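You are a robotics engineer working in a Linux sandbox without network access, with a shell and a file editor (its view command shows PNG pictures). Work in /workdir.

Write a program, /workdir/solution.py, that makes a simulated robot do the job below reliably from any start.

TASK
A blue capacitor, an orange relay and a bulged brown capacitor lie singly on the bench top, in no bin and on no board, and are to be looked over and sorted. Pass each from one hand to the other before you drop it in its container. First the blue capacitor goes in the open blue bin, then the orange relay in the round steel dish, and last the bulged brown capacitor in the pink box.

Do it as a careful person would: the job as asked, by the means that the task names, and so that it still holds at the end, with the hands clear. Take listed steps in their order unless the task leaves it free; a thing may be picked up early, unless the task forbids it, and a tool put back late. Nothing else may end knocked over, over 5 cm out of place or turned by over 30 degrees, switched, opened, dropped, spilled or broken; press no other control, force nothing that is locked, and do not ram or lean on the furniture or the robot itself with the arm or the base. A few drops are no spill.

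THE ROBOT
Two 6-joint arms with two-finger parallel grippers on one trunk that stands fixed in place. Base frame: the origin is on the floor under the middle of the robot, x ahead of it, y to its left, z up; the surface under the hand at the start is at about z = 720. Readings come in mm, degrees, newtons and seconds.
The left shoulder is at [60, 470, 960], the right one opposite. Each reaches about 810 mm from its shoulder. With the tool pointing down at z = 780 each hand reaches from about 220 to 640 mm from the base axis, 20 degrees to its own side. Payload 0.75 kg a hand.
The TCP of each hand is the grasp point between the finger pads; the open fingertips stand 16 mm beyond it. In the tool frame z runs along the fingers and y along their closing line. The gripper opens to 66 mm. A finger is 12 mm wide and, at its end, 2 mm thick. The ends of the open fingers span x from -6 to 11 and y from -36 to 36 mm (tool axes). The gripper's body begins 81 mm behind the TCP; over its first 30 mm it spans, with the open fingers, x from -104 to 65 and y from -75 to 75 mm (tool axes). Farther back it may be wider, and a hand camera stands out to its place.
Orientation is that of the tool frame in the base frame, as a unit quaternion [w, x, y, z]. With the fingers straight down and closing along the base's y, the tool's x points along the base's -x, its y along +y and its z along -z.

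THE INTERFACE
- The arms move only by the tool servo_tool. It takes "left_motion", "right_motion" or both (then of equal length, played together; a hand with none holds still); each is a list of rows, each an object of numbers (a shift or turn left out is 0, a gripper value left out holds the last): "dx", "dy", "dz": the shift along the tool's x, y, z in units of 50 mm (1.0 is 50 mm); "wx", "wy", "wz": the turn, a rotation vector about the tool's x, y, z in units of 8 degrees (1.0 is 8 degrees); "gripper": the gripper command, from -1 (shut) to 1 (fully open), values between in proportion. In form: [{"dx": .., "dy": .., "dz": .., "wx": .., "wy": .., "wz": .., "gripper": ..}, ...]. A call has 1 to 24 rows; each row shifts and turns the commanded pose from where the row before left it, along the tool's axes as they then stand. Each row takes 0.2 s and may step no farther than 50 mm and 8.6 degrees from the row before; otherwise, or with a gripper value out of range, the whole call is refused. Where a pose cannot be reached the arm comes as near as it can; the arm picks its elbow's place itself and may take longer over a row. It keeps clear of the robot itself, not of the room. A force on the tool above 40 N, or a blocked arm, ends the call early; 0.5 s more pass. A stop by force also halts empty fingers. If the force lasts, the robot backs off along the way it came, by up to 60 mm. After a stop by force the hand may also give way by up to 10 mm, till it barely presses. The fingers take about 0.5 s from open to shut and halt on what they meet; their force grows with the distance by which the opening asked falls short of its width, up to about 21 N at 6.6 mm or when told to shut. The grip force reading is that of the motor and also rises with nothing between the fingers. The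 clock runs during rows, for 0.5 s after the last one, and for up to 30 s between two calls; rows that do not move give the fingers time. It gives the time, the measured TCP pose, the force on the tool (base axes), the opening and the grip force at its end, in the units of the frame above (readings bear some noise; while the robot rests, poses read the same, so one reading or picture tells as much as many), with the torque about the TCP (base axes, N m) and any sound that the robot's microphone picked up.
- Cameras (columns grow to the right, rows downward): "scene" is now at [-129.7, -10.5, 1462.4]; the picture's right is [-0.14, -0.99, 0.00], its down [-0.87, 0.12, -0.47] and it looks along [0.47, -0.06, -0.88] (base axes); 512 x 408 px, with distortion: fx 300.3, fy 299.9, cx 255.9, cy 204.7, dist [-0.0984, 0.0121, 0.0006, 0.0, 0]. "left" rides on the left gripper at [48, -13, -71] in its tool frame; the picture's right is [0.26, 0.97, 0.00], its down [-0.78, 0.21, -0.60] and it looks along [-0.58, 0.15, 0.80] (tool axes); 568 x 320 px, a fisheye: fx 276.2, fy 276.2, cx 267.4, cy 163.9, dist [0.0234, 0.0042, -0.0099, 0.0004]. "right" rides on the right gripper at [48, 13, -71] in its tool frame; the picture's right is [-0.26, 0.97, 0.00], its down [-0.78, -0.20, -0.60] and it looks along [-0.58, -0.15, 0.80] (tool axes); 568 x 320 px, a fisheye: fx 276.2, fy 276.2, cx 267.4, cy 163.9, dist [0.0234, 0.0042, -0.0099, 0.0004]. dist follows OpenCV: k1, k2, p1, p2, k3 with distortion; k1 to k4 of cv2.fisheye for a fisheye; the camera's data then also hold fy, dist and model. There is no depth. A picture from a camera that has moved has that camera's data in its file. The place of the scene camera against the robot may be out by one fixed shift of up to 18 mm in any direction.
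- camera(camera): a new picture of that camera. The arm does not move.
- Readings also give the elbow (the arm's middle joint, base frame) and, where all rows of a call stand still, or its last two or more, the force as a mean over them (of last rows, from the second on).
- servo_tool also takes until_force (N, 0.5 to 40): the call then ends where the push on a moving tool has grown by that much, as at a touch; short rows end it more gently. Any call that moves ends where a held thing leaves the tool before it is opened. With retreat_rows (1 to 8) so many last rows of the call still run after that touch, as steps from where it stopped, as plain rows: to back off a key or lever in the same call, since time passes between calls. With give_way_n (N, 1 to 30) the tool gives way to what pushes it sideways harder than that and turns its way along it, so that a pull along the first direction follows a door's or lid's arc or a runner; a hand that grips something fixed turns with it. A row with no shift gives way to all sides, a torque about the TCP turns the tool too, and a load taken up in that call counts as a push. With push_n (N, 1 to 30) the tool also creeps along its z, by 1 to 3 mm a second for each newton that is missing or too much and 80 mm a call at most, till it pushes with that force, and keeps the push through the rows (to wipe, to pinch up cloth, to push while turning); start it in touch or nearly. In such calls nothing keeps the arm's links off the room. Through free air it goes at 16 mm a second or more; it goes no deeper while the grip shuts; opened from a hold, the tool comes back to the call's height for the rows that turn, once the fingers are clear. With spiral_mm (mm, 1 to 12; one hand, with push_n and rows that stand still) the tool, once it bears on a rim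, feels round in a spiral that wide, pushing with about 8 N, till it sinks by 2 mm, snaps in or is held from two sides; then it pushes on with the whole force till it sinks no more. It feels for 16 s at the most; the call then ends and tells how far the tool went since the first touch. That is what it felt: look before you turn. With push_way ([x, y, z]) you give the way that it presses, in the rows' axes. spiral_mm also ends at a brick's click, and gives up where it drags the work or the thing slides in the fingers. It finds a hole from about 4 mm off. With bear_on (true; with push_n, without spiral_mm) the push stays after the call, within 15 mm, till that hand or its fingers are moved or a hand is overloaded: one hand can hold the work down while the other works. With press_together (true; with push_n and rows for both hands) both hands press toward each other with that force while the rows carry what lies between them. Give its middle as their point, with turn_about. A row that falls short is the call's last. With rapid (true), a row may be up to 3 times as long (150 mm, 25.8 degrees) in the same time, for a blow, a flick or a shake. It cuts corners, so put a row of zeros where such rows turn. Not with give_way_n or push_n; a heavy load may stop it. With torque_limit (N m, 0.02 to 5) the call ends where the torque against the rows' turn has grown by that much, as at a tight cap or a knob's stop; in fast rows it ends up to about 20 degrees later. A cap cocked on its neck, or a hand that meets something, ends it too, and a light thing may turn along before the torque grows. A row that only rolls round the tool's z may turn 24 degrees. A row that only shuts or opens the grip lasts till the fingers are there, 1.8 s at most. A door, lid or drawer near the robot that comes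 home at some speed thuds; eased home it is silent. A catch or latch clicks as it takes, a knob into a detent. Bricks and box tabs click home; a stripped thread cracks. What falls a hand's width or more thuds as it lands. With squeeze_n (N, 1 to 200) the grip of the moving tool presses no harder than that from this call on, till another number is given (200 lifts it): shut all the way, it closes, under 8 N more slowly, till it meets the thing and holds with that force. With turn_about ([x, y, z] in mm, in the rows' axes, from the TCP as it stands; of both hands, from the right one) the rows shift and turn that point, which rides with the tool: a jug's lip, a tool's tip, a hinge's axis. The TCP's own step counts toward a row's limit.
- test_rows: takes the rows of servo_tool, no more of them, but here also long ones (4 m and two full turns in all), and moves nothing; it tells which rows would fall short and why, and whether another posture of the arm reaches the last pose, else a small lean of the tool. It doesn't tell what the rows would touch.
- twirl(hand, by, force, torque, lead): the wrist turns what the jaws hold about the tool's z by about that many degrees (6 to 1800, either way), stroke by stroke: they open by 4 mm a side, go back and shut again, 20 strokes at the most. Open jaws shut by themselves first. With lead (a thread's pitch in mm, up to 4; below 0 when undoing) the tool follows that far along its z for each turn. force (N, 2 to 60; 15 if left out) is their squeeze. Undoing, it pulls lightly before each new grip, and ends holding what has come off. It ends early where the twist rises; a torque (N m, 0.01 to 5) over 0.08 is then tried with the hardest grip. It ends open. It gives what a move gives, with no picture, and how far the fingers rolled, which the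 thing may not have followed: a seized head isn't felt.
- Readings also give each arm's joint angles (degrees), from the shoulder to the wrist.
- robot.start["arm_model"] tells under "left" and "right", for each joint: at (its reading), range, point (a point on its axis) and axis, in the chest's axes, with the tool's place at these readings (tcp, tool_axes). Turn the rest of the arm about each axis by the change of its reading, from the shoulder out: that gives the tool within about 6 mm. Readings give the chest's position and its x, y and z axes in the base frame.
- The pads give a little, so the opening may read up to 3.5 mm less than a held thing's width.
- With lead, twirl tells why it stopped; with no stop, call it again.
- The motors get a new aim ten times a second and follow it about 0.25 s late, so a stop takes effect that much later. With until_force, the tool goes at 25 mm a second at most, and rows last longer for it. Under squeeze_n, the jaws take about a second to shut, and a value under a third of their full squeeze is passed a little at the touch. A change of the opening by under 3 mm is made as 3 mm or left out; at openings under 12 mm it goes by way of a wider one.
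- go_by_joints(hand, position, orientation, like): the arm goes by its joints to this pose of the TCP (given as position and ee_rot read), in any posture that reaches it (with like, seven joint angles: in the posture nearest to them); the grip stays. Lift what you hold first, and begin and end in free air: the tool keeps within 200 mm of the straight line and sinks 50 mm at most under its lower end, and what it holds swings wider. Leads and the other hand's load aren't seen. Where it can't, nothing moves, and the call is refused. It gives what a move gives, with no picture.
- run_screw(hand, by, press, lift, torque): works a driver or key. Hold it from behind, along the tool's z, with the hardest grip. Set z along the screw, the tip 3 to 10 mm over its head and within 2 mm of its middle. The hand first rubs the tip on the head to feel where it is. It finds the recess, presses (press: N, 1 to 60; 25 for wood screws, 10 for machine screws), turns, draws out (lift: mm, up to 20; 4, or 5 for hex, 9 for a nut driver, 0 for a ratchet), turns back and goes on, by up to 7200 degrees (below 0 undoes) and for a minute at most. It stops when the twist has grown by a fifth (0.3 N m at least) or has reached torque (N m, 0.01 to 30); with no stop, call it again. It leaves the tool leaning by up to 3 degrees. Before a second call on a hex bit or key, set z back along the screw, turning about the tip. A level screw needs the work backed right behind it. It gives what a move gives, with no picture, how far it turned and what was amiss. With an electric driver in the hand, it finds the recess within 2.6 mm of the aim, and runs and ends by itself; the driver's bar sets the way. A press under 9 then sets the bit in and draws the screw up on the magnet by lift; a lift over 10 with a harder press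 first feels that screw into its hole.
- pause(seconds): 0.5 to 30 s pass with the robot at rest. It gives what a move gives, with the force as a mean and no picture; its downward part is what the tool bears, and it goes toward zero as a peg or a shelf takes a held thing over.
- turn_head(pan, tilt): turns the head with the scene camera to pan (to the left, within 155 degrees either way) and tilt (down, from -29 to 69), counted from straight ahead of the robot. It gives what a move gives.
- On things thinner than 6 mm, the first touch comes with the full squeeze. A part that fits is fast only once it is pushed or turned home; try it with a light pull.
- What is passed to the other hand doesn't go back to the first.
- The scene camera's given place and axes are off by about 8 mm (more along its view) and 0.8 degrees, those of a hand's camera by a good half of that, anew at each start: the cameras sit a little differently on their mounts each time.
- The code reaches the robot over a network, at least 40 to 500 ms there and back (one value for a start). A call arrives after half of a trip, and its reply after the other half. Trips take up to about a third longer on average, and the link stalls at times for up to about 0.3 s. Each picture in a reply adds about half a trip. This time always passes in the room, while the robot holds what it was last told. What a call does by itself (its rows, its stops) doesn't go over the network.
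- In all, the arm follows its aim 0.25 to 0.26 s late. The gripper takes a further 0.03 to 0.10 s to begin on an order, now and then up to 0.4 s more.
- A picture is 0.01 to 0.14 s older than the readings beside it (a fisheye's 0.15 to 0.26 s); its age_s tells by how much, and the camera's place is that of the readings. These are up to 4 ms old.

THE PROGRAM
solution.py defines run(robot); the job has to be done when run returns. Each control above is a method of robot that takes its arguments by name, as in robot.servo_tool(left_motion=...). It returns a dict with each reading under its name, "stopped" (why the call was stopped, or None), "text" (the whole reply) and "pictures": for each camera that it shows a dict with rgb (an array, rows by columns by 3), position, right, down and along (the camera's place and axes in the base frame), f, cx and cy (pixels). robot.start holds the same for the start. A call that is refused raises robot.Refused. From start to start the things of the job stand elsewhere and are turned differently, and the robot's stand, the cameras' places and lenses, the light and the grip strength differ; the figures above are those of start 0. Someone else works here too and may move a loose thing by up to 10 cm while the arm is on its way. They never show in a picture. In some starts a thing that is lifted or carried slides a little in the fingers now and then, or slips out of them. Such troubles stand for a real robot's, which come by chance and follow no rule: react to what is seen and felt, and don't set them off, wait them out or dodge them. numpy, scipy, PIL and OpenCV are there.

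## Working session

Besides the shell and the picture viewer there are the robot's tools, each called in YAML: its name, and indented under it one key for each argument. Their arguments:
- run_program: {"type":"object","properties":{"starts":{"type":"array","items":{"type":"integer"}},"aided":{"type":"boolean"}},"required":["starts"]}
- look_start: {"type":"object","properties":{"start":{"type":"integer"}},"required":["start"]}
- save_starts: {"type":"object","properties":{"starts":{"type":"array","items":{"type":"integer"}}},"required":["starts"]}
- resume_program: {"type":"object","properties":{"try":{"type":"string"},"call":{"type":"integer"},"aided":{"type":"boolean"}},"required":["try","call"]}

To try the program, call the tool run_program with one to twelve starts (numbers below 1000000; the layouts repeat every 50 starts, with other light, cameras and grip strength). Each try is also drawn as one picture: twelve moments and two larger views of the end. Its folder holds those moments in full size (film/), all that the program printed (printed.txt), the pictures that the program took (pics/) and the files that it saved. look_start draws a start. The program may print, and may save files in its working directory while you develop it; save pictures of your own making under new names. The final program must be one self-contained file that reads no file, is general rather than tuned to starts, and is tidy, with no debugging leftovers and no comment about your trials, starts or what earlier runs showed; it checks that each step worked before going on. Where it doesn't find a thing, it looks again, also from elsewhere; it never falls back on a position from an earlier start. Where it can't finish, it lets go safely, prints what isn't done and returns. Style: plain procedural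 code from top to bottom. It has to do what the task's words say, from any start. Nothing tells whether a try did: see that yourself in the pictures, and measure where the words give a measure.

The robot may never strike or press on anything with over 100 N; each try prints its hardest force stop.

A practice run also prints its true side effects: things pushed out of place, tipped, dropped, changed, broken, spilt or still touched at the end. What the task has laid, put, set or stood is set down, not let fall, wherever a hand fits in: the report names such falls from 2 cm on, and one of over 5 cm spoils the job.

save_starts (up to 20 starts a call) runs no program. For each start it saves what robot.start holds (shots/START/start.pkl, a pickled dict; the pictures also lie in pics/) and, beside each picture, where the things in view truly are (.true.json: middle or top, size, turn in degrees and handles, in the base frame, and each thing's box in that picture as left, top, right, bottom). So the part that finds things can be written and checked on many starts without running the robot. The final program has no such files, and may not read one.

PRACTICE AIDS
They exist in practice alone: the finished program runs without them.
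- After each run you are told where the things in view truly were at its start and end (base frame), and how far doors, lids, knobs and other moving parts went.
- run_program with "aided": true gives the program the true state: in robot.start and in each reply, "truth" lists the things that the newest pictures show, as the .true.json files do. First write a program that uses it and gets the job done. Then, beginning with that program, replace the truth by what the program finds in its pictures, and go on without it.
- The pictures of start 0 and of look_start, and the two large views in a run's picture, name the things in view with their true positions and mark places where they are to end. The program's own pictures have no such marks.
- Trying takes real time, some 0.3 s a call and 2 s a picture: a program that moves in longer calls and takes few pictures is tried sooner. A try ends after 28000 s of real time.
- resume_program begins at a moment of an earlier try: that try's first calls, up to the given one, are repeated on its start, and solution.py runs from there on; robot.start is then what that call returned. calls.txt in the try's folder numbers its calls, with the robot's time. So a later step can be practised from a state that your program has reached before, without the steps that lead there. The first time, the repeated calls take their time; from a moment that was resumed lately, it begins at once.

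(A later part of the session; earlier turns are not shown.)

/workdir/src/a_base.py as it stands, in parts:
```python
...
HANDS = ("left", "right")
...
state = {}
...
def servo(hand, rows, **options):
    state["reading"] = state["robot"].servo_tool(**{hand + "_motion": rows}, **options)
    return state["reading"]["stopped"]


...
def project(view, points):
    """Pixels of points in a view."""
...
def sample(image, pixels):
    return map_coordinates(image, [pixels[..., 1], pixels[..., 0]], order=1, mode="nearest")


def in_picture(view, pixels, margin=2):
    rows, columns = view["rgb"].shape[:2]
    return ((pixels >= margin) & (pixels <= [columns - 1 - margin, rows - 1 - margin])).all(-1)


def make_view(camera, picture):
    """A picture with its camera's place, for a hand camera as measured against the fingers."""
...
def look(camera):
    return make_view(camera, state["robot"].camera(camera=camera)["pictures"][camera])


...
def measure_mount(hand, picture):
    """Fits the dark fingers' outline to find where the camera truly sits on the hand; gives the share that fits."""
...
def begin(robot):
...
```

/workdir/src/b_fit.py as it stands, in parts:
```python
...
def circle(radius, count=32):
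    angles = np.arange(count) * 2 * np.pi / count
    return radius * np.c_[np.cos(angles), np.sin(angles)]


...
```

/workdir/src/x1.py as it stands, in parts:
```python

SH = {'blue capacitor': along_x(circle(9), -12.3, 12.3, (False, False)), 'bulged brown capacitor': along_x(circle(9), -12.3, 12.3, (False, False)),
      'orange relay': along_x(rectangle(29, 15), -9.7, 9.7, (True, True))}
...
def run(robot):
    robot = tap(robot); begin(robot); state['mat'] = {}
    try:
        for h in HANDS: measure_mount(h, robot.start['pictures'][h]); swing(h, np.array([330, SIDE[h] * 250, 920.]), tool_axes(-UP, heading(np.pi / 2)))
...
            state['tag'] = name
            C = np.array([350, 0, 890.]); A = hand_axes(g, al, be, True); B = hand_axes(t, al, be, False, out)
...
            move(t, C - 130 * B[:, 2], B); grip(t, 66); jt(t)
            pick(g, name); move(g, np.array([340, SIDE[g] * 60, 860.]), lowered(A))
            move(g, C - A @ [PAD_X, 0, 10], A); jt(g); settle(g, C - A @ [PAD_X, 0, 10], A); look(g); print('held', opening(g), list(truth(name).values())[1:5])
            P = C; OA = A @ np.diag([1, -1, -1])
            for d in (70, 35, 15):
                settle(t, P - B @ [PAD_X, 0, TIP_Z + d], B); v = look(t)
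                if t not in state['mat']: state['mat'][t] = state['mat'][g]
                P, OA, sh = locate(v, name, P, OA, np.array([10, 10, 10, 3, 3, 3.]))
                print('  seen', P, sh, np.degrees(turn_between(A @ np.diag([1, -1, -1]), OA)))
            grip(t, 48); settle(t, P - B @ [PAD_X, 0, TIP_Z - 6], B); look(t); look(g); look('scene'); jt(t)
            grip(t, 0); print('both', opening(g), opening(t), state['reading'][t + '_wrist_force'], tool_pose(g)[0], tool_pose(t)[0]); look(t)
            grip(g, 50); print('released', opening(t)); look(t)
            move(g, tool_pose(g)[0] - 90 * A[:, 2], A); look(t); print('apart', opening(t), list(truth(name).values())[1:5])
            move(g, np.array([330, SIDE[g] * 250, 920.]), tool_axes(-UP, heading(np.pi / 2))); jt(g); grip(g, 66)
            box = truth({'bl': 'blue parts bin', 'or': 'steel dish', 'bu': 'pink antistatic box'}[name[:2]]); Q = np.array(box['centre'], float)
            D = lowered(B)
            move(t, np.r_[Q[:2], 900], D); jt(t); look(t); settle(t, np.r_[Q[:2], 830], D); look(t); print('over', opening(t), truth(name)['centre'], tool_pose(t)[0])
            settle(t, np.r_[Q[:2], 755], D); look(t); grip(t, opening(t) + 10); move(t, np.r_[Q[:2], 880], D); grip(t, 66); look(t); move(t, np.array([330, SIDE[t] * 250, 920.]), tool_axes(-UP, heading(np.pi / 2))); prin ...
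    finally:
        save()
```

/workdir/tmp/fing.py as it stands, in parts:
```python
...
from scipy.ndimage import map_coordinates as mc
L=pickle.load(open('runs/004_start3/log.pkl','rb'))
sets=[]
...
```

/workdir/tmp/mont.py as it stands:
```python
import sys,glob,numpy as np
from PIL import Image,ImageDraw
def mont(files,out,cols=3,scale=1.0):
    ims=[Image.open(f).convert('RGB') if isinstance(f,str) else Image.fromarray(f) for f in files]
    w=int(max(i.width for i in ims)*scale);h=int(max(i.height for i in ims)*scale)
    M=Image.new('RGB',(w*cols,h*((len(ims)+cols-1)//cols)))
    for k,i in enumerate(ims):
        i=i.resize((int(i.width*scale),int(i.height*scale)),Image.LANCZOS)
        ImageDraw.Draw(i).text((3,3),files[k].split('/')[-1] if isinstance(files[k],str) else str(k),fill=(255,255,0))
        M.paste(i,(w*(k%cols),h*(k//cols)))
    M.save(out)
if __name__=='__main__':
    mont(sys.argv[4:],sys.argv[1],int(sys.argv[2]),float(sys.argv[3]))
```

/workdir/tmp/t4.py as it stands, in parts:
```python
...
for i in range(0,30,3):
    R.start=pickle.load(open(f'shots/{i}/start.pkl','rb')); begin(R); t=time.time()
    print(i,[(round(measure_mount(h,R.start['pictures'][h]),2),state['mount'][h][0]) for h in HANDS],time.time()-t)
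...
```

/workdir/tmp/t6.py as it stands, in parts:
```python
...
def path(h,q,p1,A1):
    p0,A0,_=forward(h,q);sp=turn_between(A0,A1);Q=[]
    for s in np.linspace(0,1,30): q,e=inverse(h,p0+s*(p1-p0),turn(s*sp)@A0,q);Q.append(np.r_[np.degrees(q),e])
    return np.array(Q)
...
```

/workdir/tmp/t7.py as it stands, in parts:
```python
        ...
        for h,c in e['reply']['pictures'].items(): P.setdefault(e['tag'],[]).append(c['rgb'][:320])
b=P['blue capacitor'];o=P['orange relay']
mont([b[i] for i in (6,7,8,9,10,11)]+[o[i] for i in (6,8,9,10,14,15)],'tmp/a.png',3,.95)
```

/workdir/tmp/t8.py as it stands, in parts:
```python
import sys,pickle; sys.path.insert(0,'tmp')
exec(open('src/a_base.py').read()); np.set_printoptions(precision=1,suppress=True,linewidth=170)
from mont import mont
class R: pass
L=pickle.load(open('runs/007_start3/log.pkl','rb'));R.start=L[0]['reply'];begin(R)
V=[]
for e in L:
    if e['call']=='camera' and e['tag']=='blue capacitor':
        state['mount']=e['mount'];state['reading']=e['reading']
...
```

View /workdir/tmp/a.png

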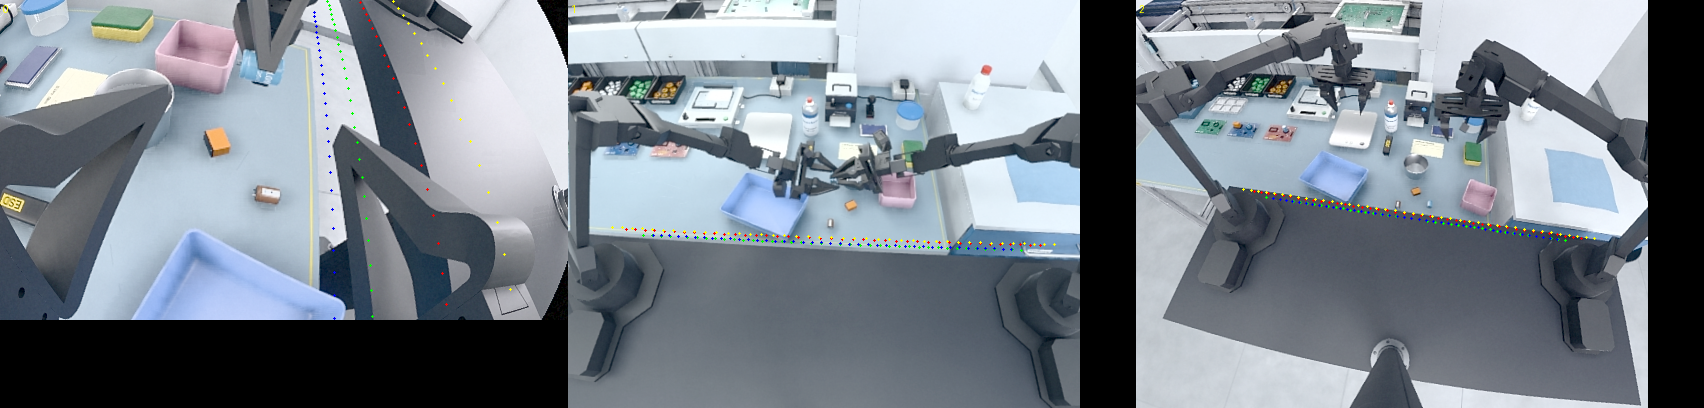

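```bash
cd /workdir; cat > tmp/t9.py <<'E'
import sys,pickle,json; sys.path.insert(0,'tmp')
exec(open('src/a_base.py').read()); np.set_printoptions(precision=2,suppress=True,linewidth=170)
from mont import mont
class R: pass
def ab(v):
    L=np.log(cv2.GaussianBlur(v['rgb'].astype(np.float32),(0,0),.8)+8);return L[...,0]-L[...,1],L[...,2]-L[...,1],L[...,1]
def mat(v):
    a,b,l=ab(v);P=np.stack(np.meshgrid(np.arange(270,520,8.),np.arange(-300,300,8.),720),-1).reshape(-1,3);u=project(v,P);u=u[in_picture(v,u)]
    if len(u)<50: return None
    X=np.c_[sample(a,u),sample(b,u),sample(l,u)];X=X[(X[:,2]>4.1)&(X[:,0]<-.02)&(X[:,1]<.27)]
    if len(X)<50: return None
    return np.r_[np.median(X,0),len(X)]
L=pickle.load(open('runs/007_start3/log.pkl','rb'));R.start=L[0]['reply'];begin(R)
o={}
for e in L:
    if e['call']=='camera':
        state['mount']=e['mount'];state['reading']=e['reading']
        for h,c in e['reply']['pictures'].items():
            m=mat(make_view(h,c))
            if m is not None: o.setdefault(h,[]).append(m[:3])
for h in o: print(h,np.array(o[h]).T)
N=['blue capacitor','orange relay','bulged brown capacitor','blue parts bin','steel dish','pink antistatic box','job card']
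col=[(0,160,255),(255,140,0),(120,60,0),(80,80,255),(0,0,0),(255,0,160),(170,170,0)]
ims=[np.full((500,700,3),255,np.uint8) for _ in range(2)]
for i in range(30):
    R.start=pickle.load(open(f'shots/{i}/start.pkl','rb'));begin(R)
    for h in ('scene',)+HANDS:
        v=make_view(h,R.start['pictures'][h]);m=mat(v)
        if m is None: continue
        a,b,l=ab(v)
        for t in json.load(open(f'shots/{i}/pics/000_{h}.true.json'))['things']:
            if t['name'] in N and 'box' in t:
                x0,y0,x1,y1=t['box'];k=N.index(t['name'])
                if k>2: dx,dy=(x1-x0)//5,(y1-y0)//5;x0+=dx;x1-=dx;y0+=dy;y1-=dy
                A,B,V=(z[y0:y1,x0:x1].ravel() for z in(a,b,l));ok=np.where(V>3.9)[0]
                if len(ok):
                  for j in np.random.choice(ok,80):
                    p=(int(560+300*(B[j]-m[1])),int(310-300*(A[j]-m[0])));cv2.circle(ims[h!='scene'],p,0,col[k],-1)
for im in ims:
    for g in np.arange(-1.8,1.1,.2):
        cv2.putText(im,f'{g:.1f}',(int(548+300*g),495),0,.35,(0,0,0));cv2.putText(im,f'{g:.1f}',(2,int(313-300*g)),0,.35,(0,0,0))
mont(ims,'tmp/a.png',2)
E
python3 tmp/t9.py
```

```text
right [[-0.19 -0.19 -0.18 -0.15 -0.18 -0.17 -0.17 -0.17 -0.17 -0.17 -0.14 -0.16 -0.17 -0.17]
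 [ 0.13  0.13  0.13  0.12  0.13  0.12  0.12  0.12  0.12  0.12  0.11  0.12  0.12  0.12]
 [ 5.06  5.04  4.72  4.65  5.1   4.91  4.84  5.11  5.09  5.02  4.69  4.69  4.83  4.8 ]]
left [[-0.14 -0.15 -0.15 -0.14 -0.14 -0.14 -0.15 -0.13 -0.13 -0.13 -0.14 -0.15]
 [ 0.11  0.11  0.11  0.11  0.1   0.1   0.11  0.12  0.12  0.11  0.11  0.12]
 [ 5.15  4.99  4.94  4.95  4.87  4.87  5.06  5.03  5.17  5.15  5.01  4.94]]
scene [[-0.19 -0.19]
 [ 0.12  0.12]
 [ 4.99  5.01]]
```

View /workdir/tmp/a.png

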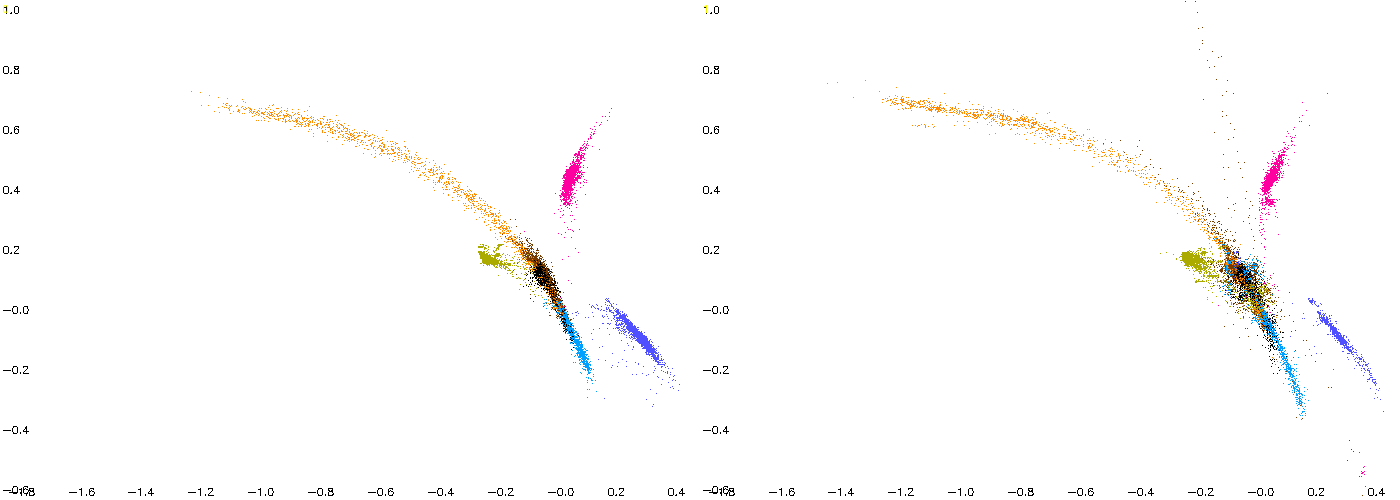

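```bash
cd /workdir; cat > tmp/t10.py <<'E'
import sys,pickle,json; sys.path.insert(0,'tmp')
exec(open('src/a_base.py').read()); np.set_printoptions(precision=1,suppress=True,linewidth=170)
from mont import mont
class R: pass
L=pickle.load(open('runs/007_start3/log.pkl','rb'))
for e in L[1:]:
    r=e['reply']
    if e['call']=='servo_tool' and (r['stopped'] or not r['text'].startswith('t:')): print(r['stopped'],'|',r['text'][:r['text'].index('t: ') if 't: ' in r['text'] else 300][:250],'|',r['text'][-150:].replace('\n',';')); 
L=pickle.load(open('runs/004_start3/log.pkl','rb'));R.start=L[0][1];begin(R)
for h in HANDS: measure_mount(h,R.start['pictures'][h])
V=[]
for e in L:
    if e[0]=='cam':
        state['reading']=e[2]
        for h,c in e[1]['pictures'].items():
            v=make_view(h,c);v['eye'],v['axes']=state['mount'][h];V.append(v)
def tri(obs):
    return least_squares(lambda x:np.concatenate([project(V[k],np.array([x[0],sd*(x[1]+V[k]['opening']/2),x[2]]))-uv for k,sd,uv in obs]),[10,20,-30])
for o in([(0,1,(440,211)),(2,1,(397,203))],[(0,1,(535,250)),(3,1,(476,255)),(4,1,(442,248))],[(0,1,(515,216)),(3,1,(445,203)),(4,1,(410,197))],[(3,-1,(52,125)),(4,-1,(118,137))]):
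    r=tri(o);print(r.x,r.fun)
SEC=[(15.5,-1,9,2),(-6,-8.5,13.5,11),(-28,-17,19,21),(-40,-20,27,30),(-55,-20,30,32),(-65,-20,24,32)]
ims=[]
for v in [V[i] for i in(0,2,3,5,7,8)]:
    im=np.uint8(255*(v['rgb']/255.)**.7).copy()
    for sd in(-1,1):
        for z,x0,x1,y in SEC:
            C=np.array([[x0,0,z],[x1,0,z],[x1,y,z],[x0,y,z]],float);P=np.vstack([np.linspace(C[i],C[(i+1)%4],6) for i in range(4)])
            cv2.polylines(im,[np.int32(project(v,(P+[0,v['opening']/2,0])*[1,sd,1]))],True,(255,0,0),1)
    ims.append(im)
mont(ims,'tmp/a.png',3,.9)
E
python3 tmp/t10.py | uniq | head -20
```

```text
stopped in row 9 (left hand): the force on the tool passed its limit at 40 N (the readings are from after the stop); the commanded pose is now the measured one |  | n row 9 (left hand): the force on the tool passed its limit at 40 N (the readings are from after the stop); the commanded pose is now the measured one
[ 11.7  20.6 -29.3] [ 0.  -0.2 -0.   0.2]
[ 27.2  23.8 -56.9] [ 0.7  2.2 -1.2 -3.6  0.6  1.8]
[ 28.8  20.4 -48.2] [-0.2  0.8  0.1  0.2  0.1 -0.7]
[ 33.7  18.1 -54.9] [ 0.2 -0.9 -0.2  0.8]
```

View /workdir/tmp/a.png

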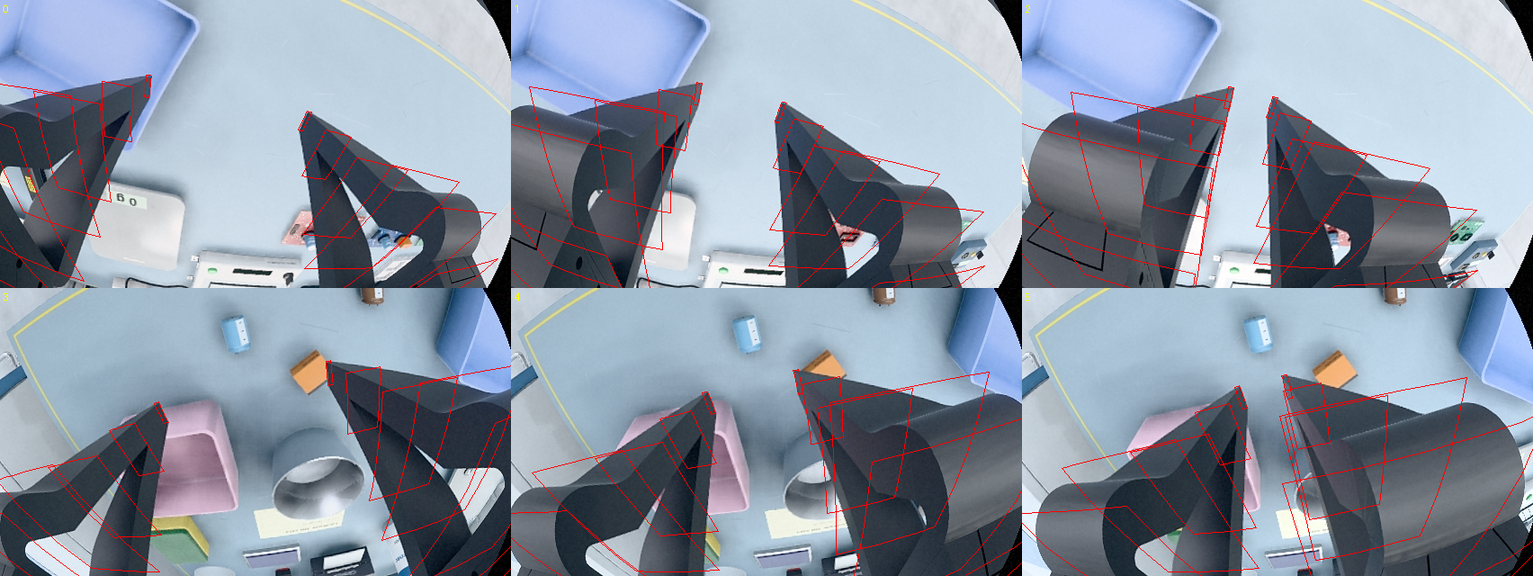

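```bash
cd /workdir; ls; ls src tmp runs; cat src/a_base.py
```

```text
pics
runs
shots
solution.py
src
start0
tmp
runs:
003_start0
004_start3
005_start3
006_start3
007_start3

src:
a_base.py
b_fit.py
dbg.py
x1.py

tmp:
a.png
col.py
fing.py
fing2.py
geo.py
head.py
m0.png
m12.png
m18.png
m6.png
mont.py
seg.pkl
sets.pkl
summ.py
t1.py
t10.py
t2.py
t3.py
t4.py
t5.py
t6.py
t7.py
t8.py
t9.py
import cv2
import numpy as np
from scipy.ndimage import map_coordinates
from scipy.optimize import least_squares
from scipy.spatial.transform import Rotation

# All lengths are in mm, in the base frame unless a comment says otherwise.
HANDS = ("left", "right")
SIDE = {"left": 1.0, "right": -1.0}
BENCH_Z = 720.0
TIP_Z = 15.5        # the fingertips along the tool's z
PAD_X = 2.5         # the middle of the pads along the tool's x
WIDE = 66.0
UP = np.array([0.0, 0.0, 1.0])

# Half the dead band that friction gives each joint, and its usual sag (degrees).
JOINT_PLAY = np.radians([0.12, 0.95, 0.45, 0.10, 0.25, 0.15])
JOINT_SAG = np.radians([0.0, 1.3, 0.4, 0.0, 0.0, 0.0])
JOINTS = [0, 1, 3, 4, 5, 6]

# The outline of a finger near its tip (tool frame, y counted from the pad's face).
FINGER_EDGES = np.array([[[13.35, 10.96, -6.22], [8.81, 2.02, 15.56]],
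                         [[6.03, -0.07, 15.33], [1.55, -0.15, 15.16]],
                         [[-1.72, 0.11, 12.44], [-14.93, 3.75, -24.22]]])

state = {}


# ---------------------------------------------------------------- geometry

def unit(v):
    v = np.asarray(v, float)
    return v / np.linalg.norm(v, axis=-1, keepdims=True)


def turn(rotvec):
    return Rotation.from_rotvec(rotvec).as_matrix()


def turn_between(start, end):
    return Rotation.from_matrix(end @ start.T).as_rotvec()


def heading(angle):
    return np.array([np.cos(angle), np.sin(angle), 0.0])


def tool_axes(along, closing):
    """The tool frame with its fingers along one direction, closing as near as can be along the other."""
    z = unit(along)
    y = unit(closing - z * (z @ closing))
    return np.column_stack([np.cross(y, z), y, z])


# ---------------------------------------------------------------- the arms

def tool_pose(hand):
    reading = state["reading"]
    w, x, y, z = reading[hand + "_ee_rot"]
    return np.array(reading[hand + "_position"], float), Rotation.from_quat([x, y, z, w]).as_matrix()


def joint_angles(hand):
    return np.radians(state["reading"][hand + "_joint angles"])[JOINTS]


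def opening(hand):
    return state["reading"][hand + "_opening"]


def forward(hand, angles):
    """The tool's place, axes and Jacobian at these joint angles."""
    model = state["model"][hand]
    axes, shift, lines = np.eye(3), np.array(state["chest"], float), []
    for joint, angle in zip(JOINTS, angles):
        axis, point = unit(model["axis"][joint]), np.array(model["point"][joint], float)
        lines.append((axes @ axis, axes @ point + shift))
        own = turn(axis * (angle - np.radians(model["at"][joint])))
        shift = shift + axes @ (point - own @ point)
        axes = axes @ own
    place = axes @ model["tcp"] + shift
    jacobian = np.array([np.r_[np.cross(axis, place - point), axis] for axis, point in lines]).T
    return place, axes @ Rotation.from_matrix(np.array(model["tool_axes"]).T).as_matrix(), jacobian


def inverse(hand, place, axes, angles):
    """Joint angles near the given ones for a tool pose, and how far they fall short of it."""
    limits = np.radians(state["model"][hand]["range"])[JOINTS]
    weight = np.array([1, 1, 1, 200, 200, 200.0])
    for _ in range(60):
        now, now_axes, jacobian = forward(hand, angles)
        error = np.r_[place - now, turn_between(now_axes, axes)] * weight
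        if np.linalg.norm(error) < 0.02:
            break
        scaled = jacobian * weight[:, None]
        step = np.linalg.solve(scaled.T @ scaled + 25 * np.eye(6), scaled.T @ error)
        angles = np.clip(angles + step * min(1, 0.25 / np.abs(step).max()), limits[:, 0], limits[:, 1])
    return angles, np.linalg.norm(error)


def joint_lag(hand):
    """How far each joint rests from its command."""
    place, axes = tool_pose(hand)
    aim, aim_axes = state["aim"][hand]
    jacobian = forward(hand, joint_angles(hand))[2]
    return np.linalg.solve(jacobian, np.r_[place - aim, turn_between(aim_axes, axes)])


def servo(hand, rows, **options):
    state["reading"] = state["robot"].servo_tool(**{hand + "_motion": rows}, **options)
    return state["reading"]["stopped"]


def rows_between(start, start_axes, end, end_axes, stride):
    spin = Rotation.from_matrix(start_axes.T @ end_axes).as_rotvec()
    count = int(max(1, np.ceil(np.linalg.norm(end - start) / stride), np.ceil(np.degrees(np.linalg.norm(spin)) / 8)))
    rows = []
    for k in range(count):
        shift = (start_axes @ turn(spin * k / count)).T @ (end - start) / count / 50
        values = np.r_[shift, np.degrees(spin) / count / 8]
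        rows.append(dict(zip(("dx", "dy", "dz", "wx", "wy", "wz"), map(float, values))))
    return rows


def move(hand, place, axes, stride=30.0, **options):
    """One straight move, aimed beyond the goal by what sag and friction will hold each joint back."""
    now, now_axes = tool_pose(hand)
    angles = joint_angles(hand)
    spin = turn_between(now_axes, axes)
    length = max(np.linalg.norm(place - now), 200 * np.linalg.norm(spin), 1e-6)
    before = goal = inverse(hand, now, now_axes, angles)[0]
    for share in np.linspace(0, 1, int(np.ceil(length / 40)) + 1)[1:]:
        before = goal
        goal = inverse(hand, now + share * (place - now), turn(share * spin) @ now_axes, before)[0]
    way = np.sign(goal - before) * (np.abs(goal - before) > np.radians(0.08))
    lag = np.where(way != 0, state["sag"][hand] - way * JOINT_PLAY, joint_lag(hand))
    offset = forward(hand, goal)[2] @ lag
    aim = place - offset[:3], turn(-offset[3:]) @ axes
    rows = rows_between(*state["aim"][hand], *aim, stride)
    for first in range(0, len(rows), 24):
        if servo(hand, rows[first:first + 24], **options):
            state["aim"][hand] = tool_pose(hand)
            return False
    state["aim"][hand] = aim
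    sag = np.where(way != 0, joint_lag(hand) + way * JOINT_PLAY, state["sag"][hand])
    state["sag"][hand] = np.clip(sag, JOINT_SAG - np.radians(1.8), JOINT_SAG + np.radians(1.8))
    return True


def settle(hand, place, axes, within=1.2, stride=30.0):
    """Moves until the readings put the tool at the goal."""
    for _ in range(5):
        if not move(hand, place, axes, stride):
            return False
        if np.linalg.norm(tool_pose(hand)[0] - place) < within:
            break
    return True


def posture(hand, place, axes):
    """Elbow-up joint angles for a pose, with the forearm unrolled, and how far they fall short."""
    shoulder = np.array(state["model"][hand]["point"][1], float) + state["chest"]
    wrist = place - 200 * axes[:, 2] - shoulder
    waist = -SIDE[hand] * np.arctan2(wrist[1], wrist[0])
    pitch = np.radians(60 if axes[2, 2] < -0.6 else -50)
    seed = np.array([waist, np.radians(25), np.radians(90), 0.0, pitch, 0.0])
    _, seed_axes, jacobian = forward(hand, seed)
    seed[5] = np.arctan2(np.cross(seed_axes[:, 1], axes[:, 1]) @ jacobian[3:, 5], seed_axes[:, 1] @ axes[:, 1])
    return inverse(hand, place, axes, seed)


def swing(hand, place, axes):
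    """Goes by the joints through free air, which also fixes where the command stands."""
    angles = posture(hand, place, axes)[0]
    offset = forward(hand, angles)[2] @ JOINT_SAG
    aim = place - offset[:3], turn(-offset[3:]) @ axes
    x, y, z, w = map(float, Rotation.from_matrix(aim[1]).as_quat())
    like = np.degrees(np.insert(angles, 2, 0.0))
    state["reading"] = state["robot"].go_by_joints(
        hand=hand, position=aim[0].tolist(), orientation=[w, x, y, z], like=like.tolist())
    state["aim"][hand] = aim
    state["sag"][hand] = JOINT_SAG.copy()
    return not state["reading"]["stopped"]


def grip(hand, width):
    servo(hand, [{"gripper": float(np.clip(2 * width / WIDE - 1, -1, 1))}])


# ---------------------------------------------------------------- the cameras

def picture_axes(picture):
    return Rotation.from_matrix(np.array([picture["right"], picture["down"], picture["along"]]).T).as_matrix()


def project(view, points):
    """Pixels of points in a view."""
    local = (np.asarray(points, float) - view["eye"]) @ view["axes"]
    x, y, z = np.moveaxis(local, -1, 0)
    k = view["dist"]
    if view["model"] == "fisheye":
        radius = np.hypot(x, y) + 1e-9
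        angle = np.minimum(np.arctan2(radius, z), 1.4)
        scale = angle * np.polyval([k[3], k[2], k[1], k[0], 1], angle ** 2) / radius
        u, v = x * scale, y * scale
    else:
        x, y = x / np.maximum(z, 1), y / np.maximum(z, 1)
        square = x * x + y * y
        scale = np.polyval([k[4], k[1], k[0], 1], square)
        u = x * scale + 2 * k[2] * x * y + k[3] * (square + 2 * x * x)
        v = y * scale + k[2] * (square + 2 * y * y) + 2 * k[3] * x * y
    return np.stack([view["cx"] + view["f"] * u, view["cy"] + view["fy"] * v], -1)


def sight_lines(view, pixels):
    matrix = np.array([[view["f"], 0, view["cx"]], [0, view["fy"], view["cy"]], [0, 0, 1.0]])
    undistort = cv2.fisheye.undistortPoints if view["model"] == "fisheye" else cv2.undistortPoints
    flat = undistort(np.asarray(pixels, float).reshape(-1, 1, 2), matrix, np.array(view["dist"], float))[:, 0]
    return unit(np.c_[flat, np.ones(len(flat))]) @ view["axes"].T


def sample(image, pixels):
    return map_coordinates(image, [pixels[..., 1], pixels[..., 0]], order=1, mode="nearest")


def in_picture(view, pixels, margin=2):
    rows, columns = view["rgb"].shape[:2]
    return ((pixels >= margin) & (pixels <= [columns - 1 - margin, rows - 1 - margin])).all(-1)


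def make_view(camera, picture):
    """A picture with its camera's place, for a hand camera as measured against the fingers."""
    view = dict(picture, camera=camera, eye=np.array(picture["position"], float), axes=picture_axes(picture))
    if camera in HANDS:
        given, given_axes = state["given mount"][camera]
        mount, mount_axes = state["mount"][camera]
        axes = view["axes"] @ given_axes.T
        place = view["eye"] - axes @ given
        view.update(tool=(place, axes), opening=opening(camera), eye=place + axes @ mount, axes=axes @ mount_axes)
    return view


def look(camera):
    return make_view(camera, state["robot"].camera(camera=camera)["pictures"][camera])


def finger_outline(width, slide=0.0):
    """Points along the outline of both fingers in the tool frame, slid along it by a share of each edge."""
    points = []
    for side in (-1, 1):
        for (start, end), count in zip(FINGER_EDGES, (14, 5, 14)):
            edge = np.linspace(start, end, count) - side * slide * (end - start)
            points.append((edge + [0, width / 2, 0]) * [1, side, 1])
    return np.vstack(points)


def measure_mount(hand, picture):
    """Fits the dark fingers' outline to find where the camera truly sits on the hand; gives the share that fits."""
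    given, given_axes = state["given mount"][hand]
    points, ahead = finger_outline(opening(hand)), finger_outline(opening(hand), 0.01)

    def pixels(change, which=points):
        return project(dict(picture, eye=given + change[:3], axes=turn(np.radians(change[3:])) @ given_axes), which)

    along = unit(pixels(np.zeros(6), ahead) - pixels(np.zeros(6)))
    outward = np.c_[along[:, 1], -along[:, 0]]
    light = cv2.GaussianBlur(picture["rgb"].max(2).astype(np.float32), (0, 0), 0.7)
    shifts = np.stack(np.meshgrid(*[np.arange(-16.0, 16.1)] * 3), -1).reshape(-1, 3)
    tried = pixels(np.zeros(6), points - shifts[:, None])
    level = np.log(light + 25)
    contrast = np.clip(sample(level, tried + 3 * outward) - sample(level, tried - 3 * outward), -1, 0.8)
    change = np.r_[shifts[contrast.mean(1).argmax()], 0, 0, 0]
    for reach in (5, 3, 2):
        steps = np.arange(-reach, reach + 0.01, 0.25)
        line = pixels(change)[:, None] + steps[:, None] * outward[:, None]
        rise = sample(light, line + 0.75 * outward[:, None]) - sample(light, line - 0.75 * outward[:, None])
        best = rise.argmax(1)
        edge = line[np.arange(len(best)), best]
        found = (rise.max(1) > 12) & (best > 0) & (best < len(steps) - 1)
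        change = least_squares(
            lambda c: np.r_[((pixels(c) - edge) * outward).sum(1)[found], c * [0.05, 0.05, 0.05, 1, 1, 1]],
            change, loss="soft_l1", f_scale=0.5).x
    state["mount"][hand] = given + change[:3], turn(np.radians(change[3:])) @ given_axes
    return np.mean(found & (np.abs(((pixels(change) - edge) * outward).sum(1)) < 1))


def begin(robot):
    start = robot.start
    state.clear()
    state.update(robot=robot, reading=start, model=start["arm_model"], chest=np.array(start["chest position"], float))
    for key in ("aim", "sag", "given mount", "mount"):
        state[key] = {}
    for hand in HANDS:
        place, axes = state["aim"][hand] = tool_pose(hand)
        picture = start["pictures"][hand]
        state["sag"][hand] = JOINT_SAG.copy()
        state["given mount"][hand] = axes.T @ (picture["position"] - place), axes.T @ picture_axes(picture)
        state["mount"][hand] = state["given mount"][hand]
```

```bash
cd /workdir; cat src/b_fit.py; cat src/dbg.py; cat src/x1.py; cat tmp/mont.py
```

```text
# ---------------------------------------------------------------- outlines of things

def prism(low, high, coloured=None):
    """A solid between two like rings of corners: its edges, the two faces at each, and the faces' planes."""
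    count = len(low)
    centre = (low.mean(0) + high.mean(0)) / 2
    following = np.roll(np.arange(count), -1)
    middles = np.vstack([(low + high + low[following] + high[following]) / 4, low.mean(0), high.mean(0)])
    sides = np.cross(low[following] - low, high - low)
    end = np.cross(low[1] - low[0], low[2] - low[1])
    normals = unit(np.vstack([sides, end, end]))
    normals *= np.sign(((middles - centre) * normals).sum(1))[:, None]
    edges, faces = [], []
    for k, n in enumerate(following):
        edges += [(low[k], low[n]), (high[k], high[n]), (low[n], high[n])]
        faces += [(k, count), (k, count + 1), (k, n)]
    ends = (True, True) if coloured is None else coloured
    return dict(edges=np.array(edges), faces=np.array(faces), middles=middles, normals=normals,
                corners=np.vstack([low, high]), coloured=np.r_[np.ones(count, bool), ends])


def along_x(ring, start, end, coloured):
    return prism(np.c_[np.full(len(ring), start), ring], np.c_[np.full(len(ring), end), ring], coloured)


def circle(radius, count=32):
    angles = np.arange(count) * 2 * np.pi / count
    return radius * np.c_[np.cos(angles), np.sin(angles)]


def rectangle(length, width):
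    return np.array([[-1, -1], [1, -1], [1, 1], [-1, 1]]) * [length / 2, width / 2]


def outline(shape, view, place, axes, spacing):
    """Points round what a view shows of a solid's coloured faces (its own frame), and the way out in the picture."""
    eye = axes.T @ (view["eye"] - place)
    shown = (((eye - shape["middles"]) * shape["normals"]).sum(1) > 0) & shape["coloured"]
    points, tangents, inner = [], [], []
    for (start, end), (one, other) in zip(shape["edges"], shape["faces"]):
        if shown[one] != shown[other]:
            count = max(1, round(np.linalg.norm(end - start) / spacing))
            for share in (np.arange(count) + 0.5) / count:
                points.append(start + share * (end - start))
                tangents.append(unit(end - start))
                inner.append(shape["middles"][one if shown[one] else other])
    points = np.array(points).reshape(-1, 3)
    inward = np.array(inner).reshape(-1, 3) - points
    tangents = np.array(tangents).reshape(-1, 3)
    pixels, ahead, inside = (project(view, p @ axes.T + place) for p in (points, points + 0.1 * tangents, points + 0.01 * inward))
    along = unit(ahead - pixels)
    outward = np.c_[along[:, 1], -along[:, 0]]
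    outward *= np.where(((inside - pixels) * outward).sum(1) > 0, -1, 1)[:, None]
    return points, outward


def fit_outline(shape, view, strength, place, axes, doubt, reaches=(8, 5, 3, 2), spacing=1.5):
    """Moves a solid onto the edges where its colour ends; doubt is how far it may be off (mm, then degrees)."""
    change = np.zeros(6)

    def posed(c):
        return place + c[:3], turn(np.radians(c[3:])) @ axes

    def pixels(c, points):
        p, a = posed(c)
        return project(view, points @ a.T + p)

    share = 0.0
    for reach in reaches:
        points, outward = outline(shape, view, *posed(change), spacing)
        steps = np.arange(-reach, reach + 0.01, 0.25)
        way = outward[:, None]
        line = pixels(change, points)[:, None] + steps[:, None] * way
        fall = sample(strength, line - way) - sample(strength, line + way)
        fall -= 0.5 * sample(strength, line + 3 * way)
        best = fall.argmax(1)
        edge = line[np.arange(len(best)), best]
        found = (fall.max(1) > 0.12) & (best > 0) & (best < len(steps) - 1) & in_picture(view, edge)
        if found.sum() < 8:
            return place, axes, 0.0
        change = least_squares(
            lambda c: np.r_[((pixels(c, points) - edge) * outward).sum(1)[found], 2 * c / doubt],
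            change, loss="cauchy", f_scale=0.35 * reach, x_scale=np.array(doubt, float)).x
        share = np.mean(found & (np.abs(((pixels(change, points) - edge) * outward).sum(1)) < 1.5))
    return *posed(change), share


def fit_hull(shape, view, hull, place, axes, doubt):
    """Moves a solid until its silhouette reaches as far as a blob's in every direction; gives the misfit in pixels."""
    ways = circle(1, 36)
    extent = (hull @ ways.T).max(0)

    def posed(c):
        return place + c[:3], turn(np.radians(c[3:])) @ axes

    def misfit(c):
        p, a = posed(c)
        return (project(view, shape["corners"] @ a.T + p) @ ways.T).max(0) - extent

    change = least_squares(lambda c: np.r_[misfit(c), 3 * c / doubt], np.zeros(6), x_scale=np.array(doubt, float)).x
    return *posed(change), np.sqrt(np.mean(misfit(change) ** 2))


import pickle, time
np.set_printoptions(precision=1, suppress=True, linewidth=170)
LOG = []
def tap(robot):
    class Tap:
        start = robot.start
        Refused = robot.Refused
        def __getattr__(self, name):
            f = getattr(robot, name)
            def g(**k):
                r = f(**k)
                LOG.append(dict(call=name, args=k, reply=r, reading=state.get('reading'), tag=state.get('tag'), mount=dict(state.get('mount', {}))))
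                return r
            return g
    LOG.append(dict(call='start', reply=robot.start))
    return Tap()
def save():
    pickle.dump(LOG, open('log.pkl', 'wb'))
def truth(name):
    for e in LOG[::-1]:
        for t in e['reply'].get('truth', []):
            if t['name'] == name: return t

SH = {'blue capacitor': along_x(circle(9), -12.3, 12.3, (False, False)), 'bulged brown capacitor': along_x(circle(9), -12.3, 12.3, (False, False)),
      'orange relay': along_x(rectangle(29, 15), -9.7, 9.7, (True, True))}
def strength(view, name):
    N = cv2.GaussianBlur(view['rgb'].astype(np.float32), (0, 0), .7) / state['mat'][view['camera']]
    R, G, B = N[..., 0], N[..., 1], N[..., 2]
    return np.clip({'b': (G - R) / .3, 'o': (R - B) / 1.2, 'u': (R - G) / .35}[name[1] if name[1] == 'u' else name[0]], 0, 1)
def locate(v, name, P, OA, doubt):
    S = strength(v, name); n, lab, st, ce = cv2.connectedComponentsWithStats(cv2.morphologyEx(np.uint8(S > .45), cv2.MORPH_CLOSE, np.ones((7, 7))))
    u = project(v, P); rad = 276 * 20 / np.linalg.norm(P - v['eye'])
    ks = [k for k in range(1, n) if st[k, 4] > 60 and np.linalg.norm(ce[k] - u) < rad + 25]
    if not ks: return P, OA, -1
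    k = max(ks, key=lambda k: st[k, 4]); ks = [j for j in ks if np.linalg.norm(ce[j] - ce[k]) < rad]
    hull = cv2.convexHull(np.argwhere(np.isin(lab, ks))[:, ::-1].astype(np.int32))[:, 0].astype(float)
    P1, OA1, e = fit_hull(SH[name], v, hull, P, OA, doubt)
    P2, OA2, sh = fit_outline(SH[name], v, S, P1, OA1, doubt, (3, 2))
    print('    hull', P1, round(e, 2), 'edge', P2, round(sh, 2))
    return (P2, OA2, sh) if np.linalg.norm(P2 - P) < 25 else (P, OA, -2)
def pick(h, name, cross=False):
    t = truth(name); P = np.array(t['centre'], float); yaw = np.radians(t['yaw'] + 90)
    yaw = (yaw + np.pi / 2) % np.pi - np.pi / 2
    OA = np.column_stack([heading(yaw), heading(yaw + np.pi / 2), UP])
    A = tool_axes(-UP, heading(yaw + np.pi / 2 - SIDE[h] * cross * np.pi / 2))
    move(h, P + [0, 0, 110], A)
    for hgt in (60, 30):
        settle(h, P + [0, 0, hgt] - A @ [PAD_X, 0, TIP_Z], A)
        v = look(h); state['mat'][h] = np.median(v['rgb'][10:80, 150:380].reshape(-1, 3), 0)
        P, OA, sh = locate(v, name, P, OA, np.array([8, 8, 8, .1, .1, 10.])); P[2] = np.clip(P[2], 723, 735)
        print(name, h, 'fit', P, 'true', truth(name)['centre'], sh, np.degrees(turn_between(np.eye(3), OA)))
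    w = {'o': 29}.get(name[0], 18) if not cross else 28
    grip(h, w + 18)
    G = P - A @ [PAD_X, 0, TIP_Z - 5.5]
    settle(h, G, A); print('at', tool_pose(h)[0] - G, state['reading'][h + '_wrist_force']); look(h)
    grip(h, 0); print('grip', opening(h), state['reading'][h + '_grip_force']); look(h)
    move(h, G + [0, 0, 100], A); look(h); print('lifted', opening(h), truth(name)['centre'], tool_pose(h)[0])

def hand_axes(h, al, be, giver, outside=True):
    a, b = np.radians([al, be]); z = np.array([np.cos(a) * np.cos(b), -SIDE[h] * np.sin(a) * np.cos(b), -np.sin(b)]); n = unit([np.sin(b), 0, np.cos(a) * np.cos(b)])
    return tool_axes(z, np.cross(n, z) if giver else n * SIDE[h] * (1 if outside else -1))
def lowered(A): return turn(unit(np.cross(A[:, 2], -UP)) * np.arccos(-A[2, 2])) @ A
def jt(h): print('   joints', h, np.degrees(joint_angles(h)), state['reading']['stopped'], state['reading']['t'])
def run(robot):
    robot = tap(robot); begin(robot); state['mat'] = {}
    try:
        for h in HANDS: measure_mount(h, robot.start['pictures'][h]); swing(h, np.array([330, SIDE[h] * 250, 920.]), tool_axes(-UP, heading(np.pi / 2)))
        for name, g, t, al, be, out in (('blue capacitor', 'right', 'left', 90, 20, False), ('orange relay', 'right', 'left', 90, 10, True), ('bulged brown capacitor', 'left', 'right', 90, 5, False)):
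            state['tag'] = name
            C = np.array([350, 0, 890.]); A = hand_axes(g, al, be, True); B = hand_axes(t, al, be, False, out)
            move(t, np.array([350, SIDE[t] * 200, 920.]), lowered(B)); jt(t)
            move(t, C - 130 * B[:, 2], B); grip(t, 66); jt(t)
            pick(g, name); move(g, np.array([340, SIDE[g] * 60, 860.]), lowered(A))
            move(g, C - A @ [PAD_X, 0, 10], A); jt(g); settle(g, C - A @ [PAD_X, 0, 10], A); look(g); print('held', opening(g), list(truth(name).values())[1:5])
            P = C; OA = A @ np.diag([1, -1, -1])
            for d in (70, 35, 15):
                settle(t, P - B @ [PAD_X, 0, TIP_Z + d], B); v = look(t)
                if t not in state['mat']: state['mat'][t] = state['mat'][g]
                P, OA, sh = locate(v, name, P, OA, np.array([10, 10, 10, 3, 3, 3.]))
                print('  seen', P, sh, np.degrees(turn_between(A @ np.diag([1, -1, -1]), OA)))
            grip(t, 48); settle(t, P - B @ [PAD_X, 0, TIP_Z - 6], B); look(t); look(g); look('scene'); jt(t)
            grip(t, 0); print('both', opening(g), opening(t), state['reading'][t + '_wrist_force'], tool_pose(g)[0], tool_pose(t)[0]); look(t)
            grip(g, 50); print('released', opening(t)); look(t)
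            move(g, tool_pose(g)[0] - 90 * A[:, 2], A); look(t); print('apart', opening(t), list(truth(name).values())[1:5])
            move(g, np.array([330, SIDE[g] * 250, 920.]), tool_axes(-UP, heading(np.pi / 2))); jt(g); grip(g, 66)
            box = truth({'bl': 'blue parts bin', 'or': 'steel dish', 'bu': 'pink antistatic box'}[name[:2]]); Q = np.array(box['centre'], float)
            D = lowered(B)
            move(t, np.r_[Q[:2], 900], D); jt(t); look(t); settle(t, np.r_[Q[:2], 830], D); look(t); print('over', opening(t), truth(name)['centre'], tool_pose(t)[0])
            settle(t, np.r_[Q[:2], 755], D); look(t); grip(t, opening(t) + 10); move(t, np.r_[Q[:2], 880], D); grip(t, 66); look(t); move(t, np.array([330, SIDE[t] * 250, 920.]), tool_axes(-UP, heading(np.pi / 2))); print('placed', list(truth(name).values())[1:5])
    finally:
        save()
import sys,glob,numpy as np
from PIL import Image,ImageDraw
def mont(files,out,cols=3,scale=1.0):
    ims=[Image.open(f).convert('RGB') if isinstance(f,str) else Image.fromarray(f) for f in files]
    w=int(max(i.width for i in ims)*scale);h=int(max(i.height for i in ims)*scale)
    M=Image.new('RGB',(w*cols,h*((len(ims)+cols-1)//cols)))
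    for k,i in enumerate(ims):
        i=i.resize((int(i.width*scale),int(i.height*scale)),Image.LANCZOS)
        ImageDraw.Draw(i).text((3,3),files[k].split('/')[-1] if isinstance(files[k],str) else str(k),fill=(255,255,0))
        M.paste(i,(w*(k%cols),h*(k//cols)))
    M.save(out)
if __name__=='__main__':
    mont(sys.argv[4:],sys.argv[1],int(sys.argv[2]),float(sys.argv[3]))
```

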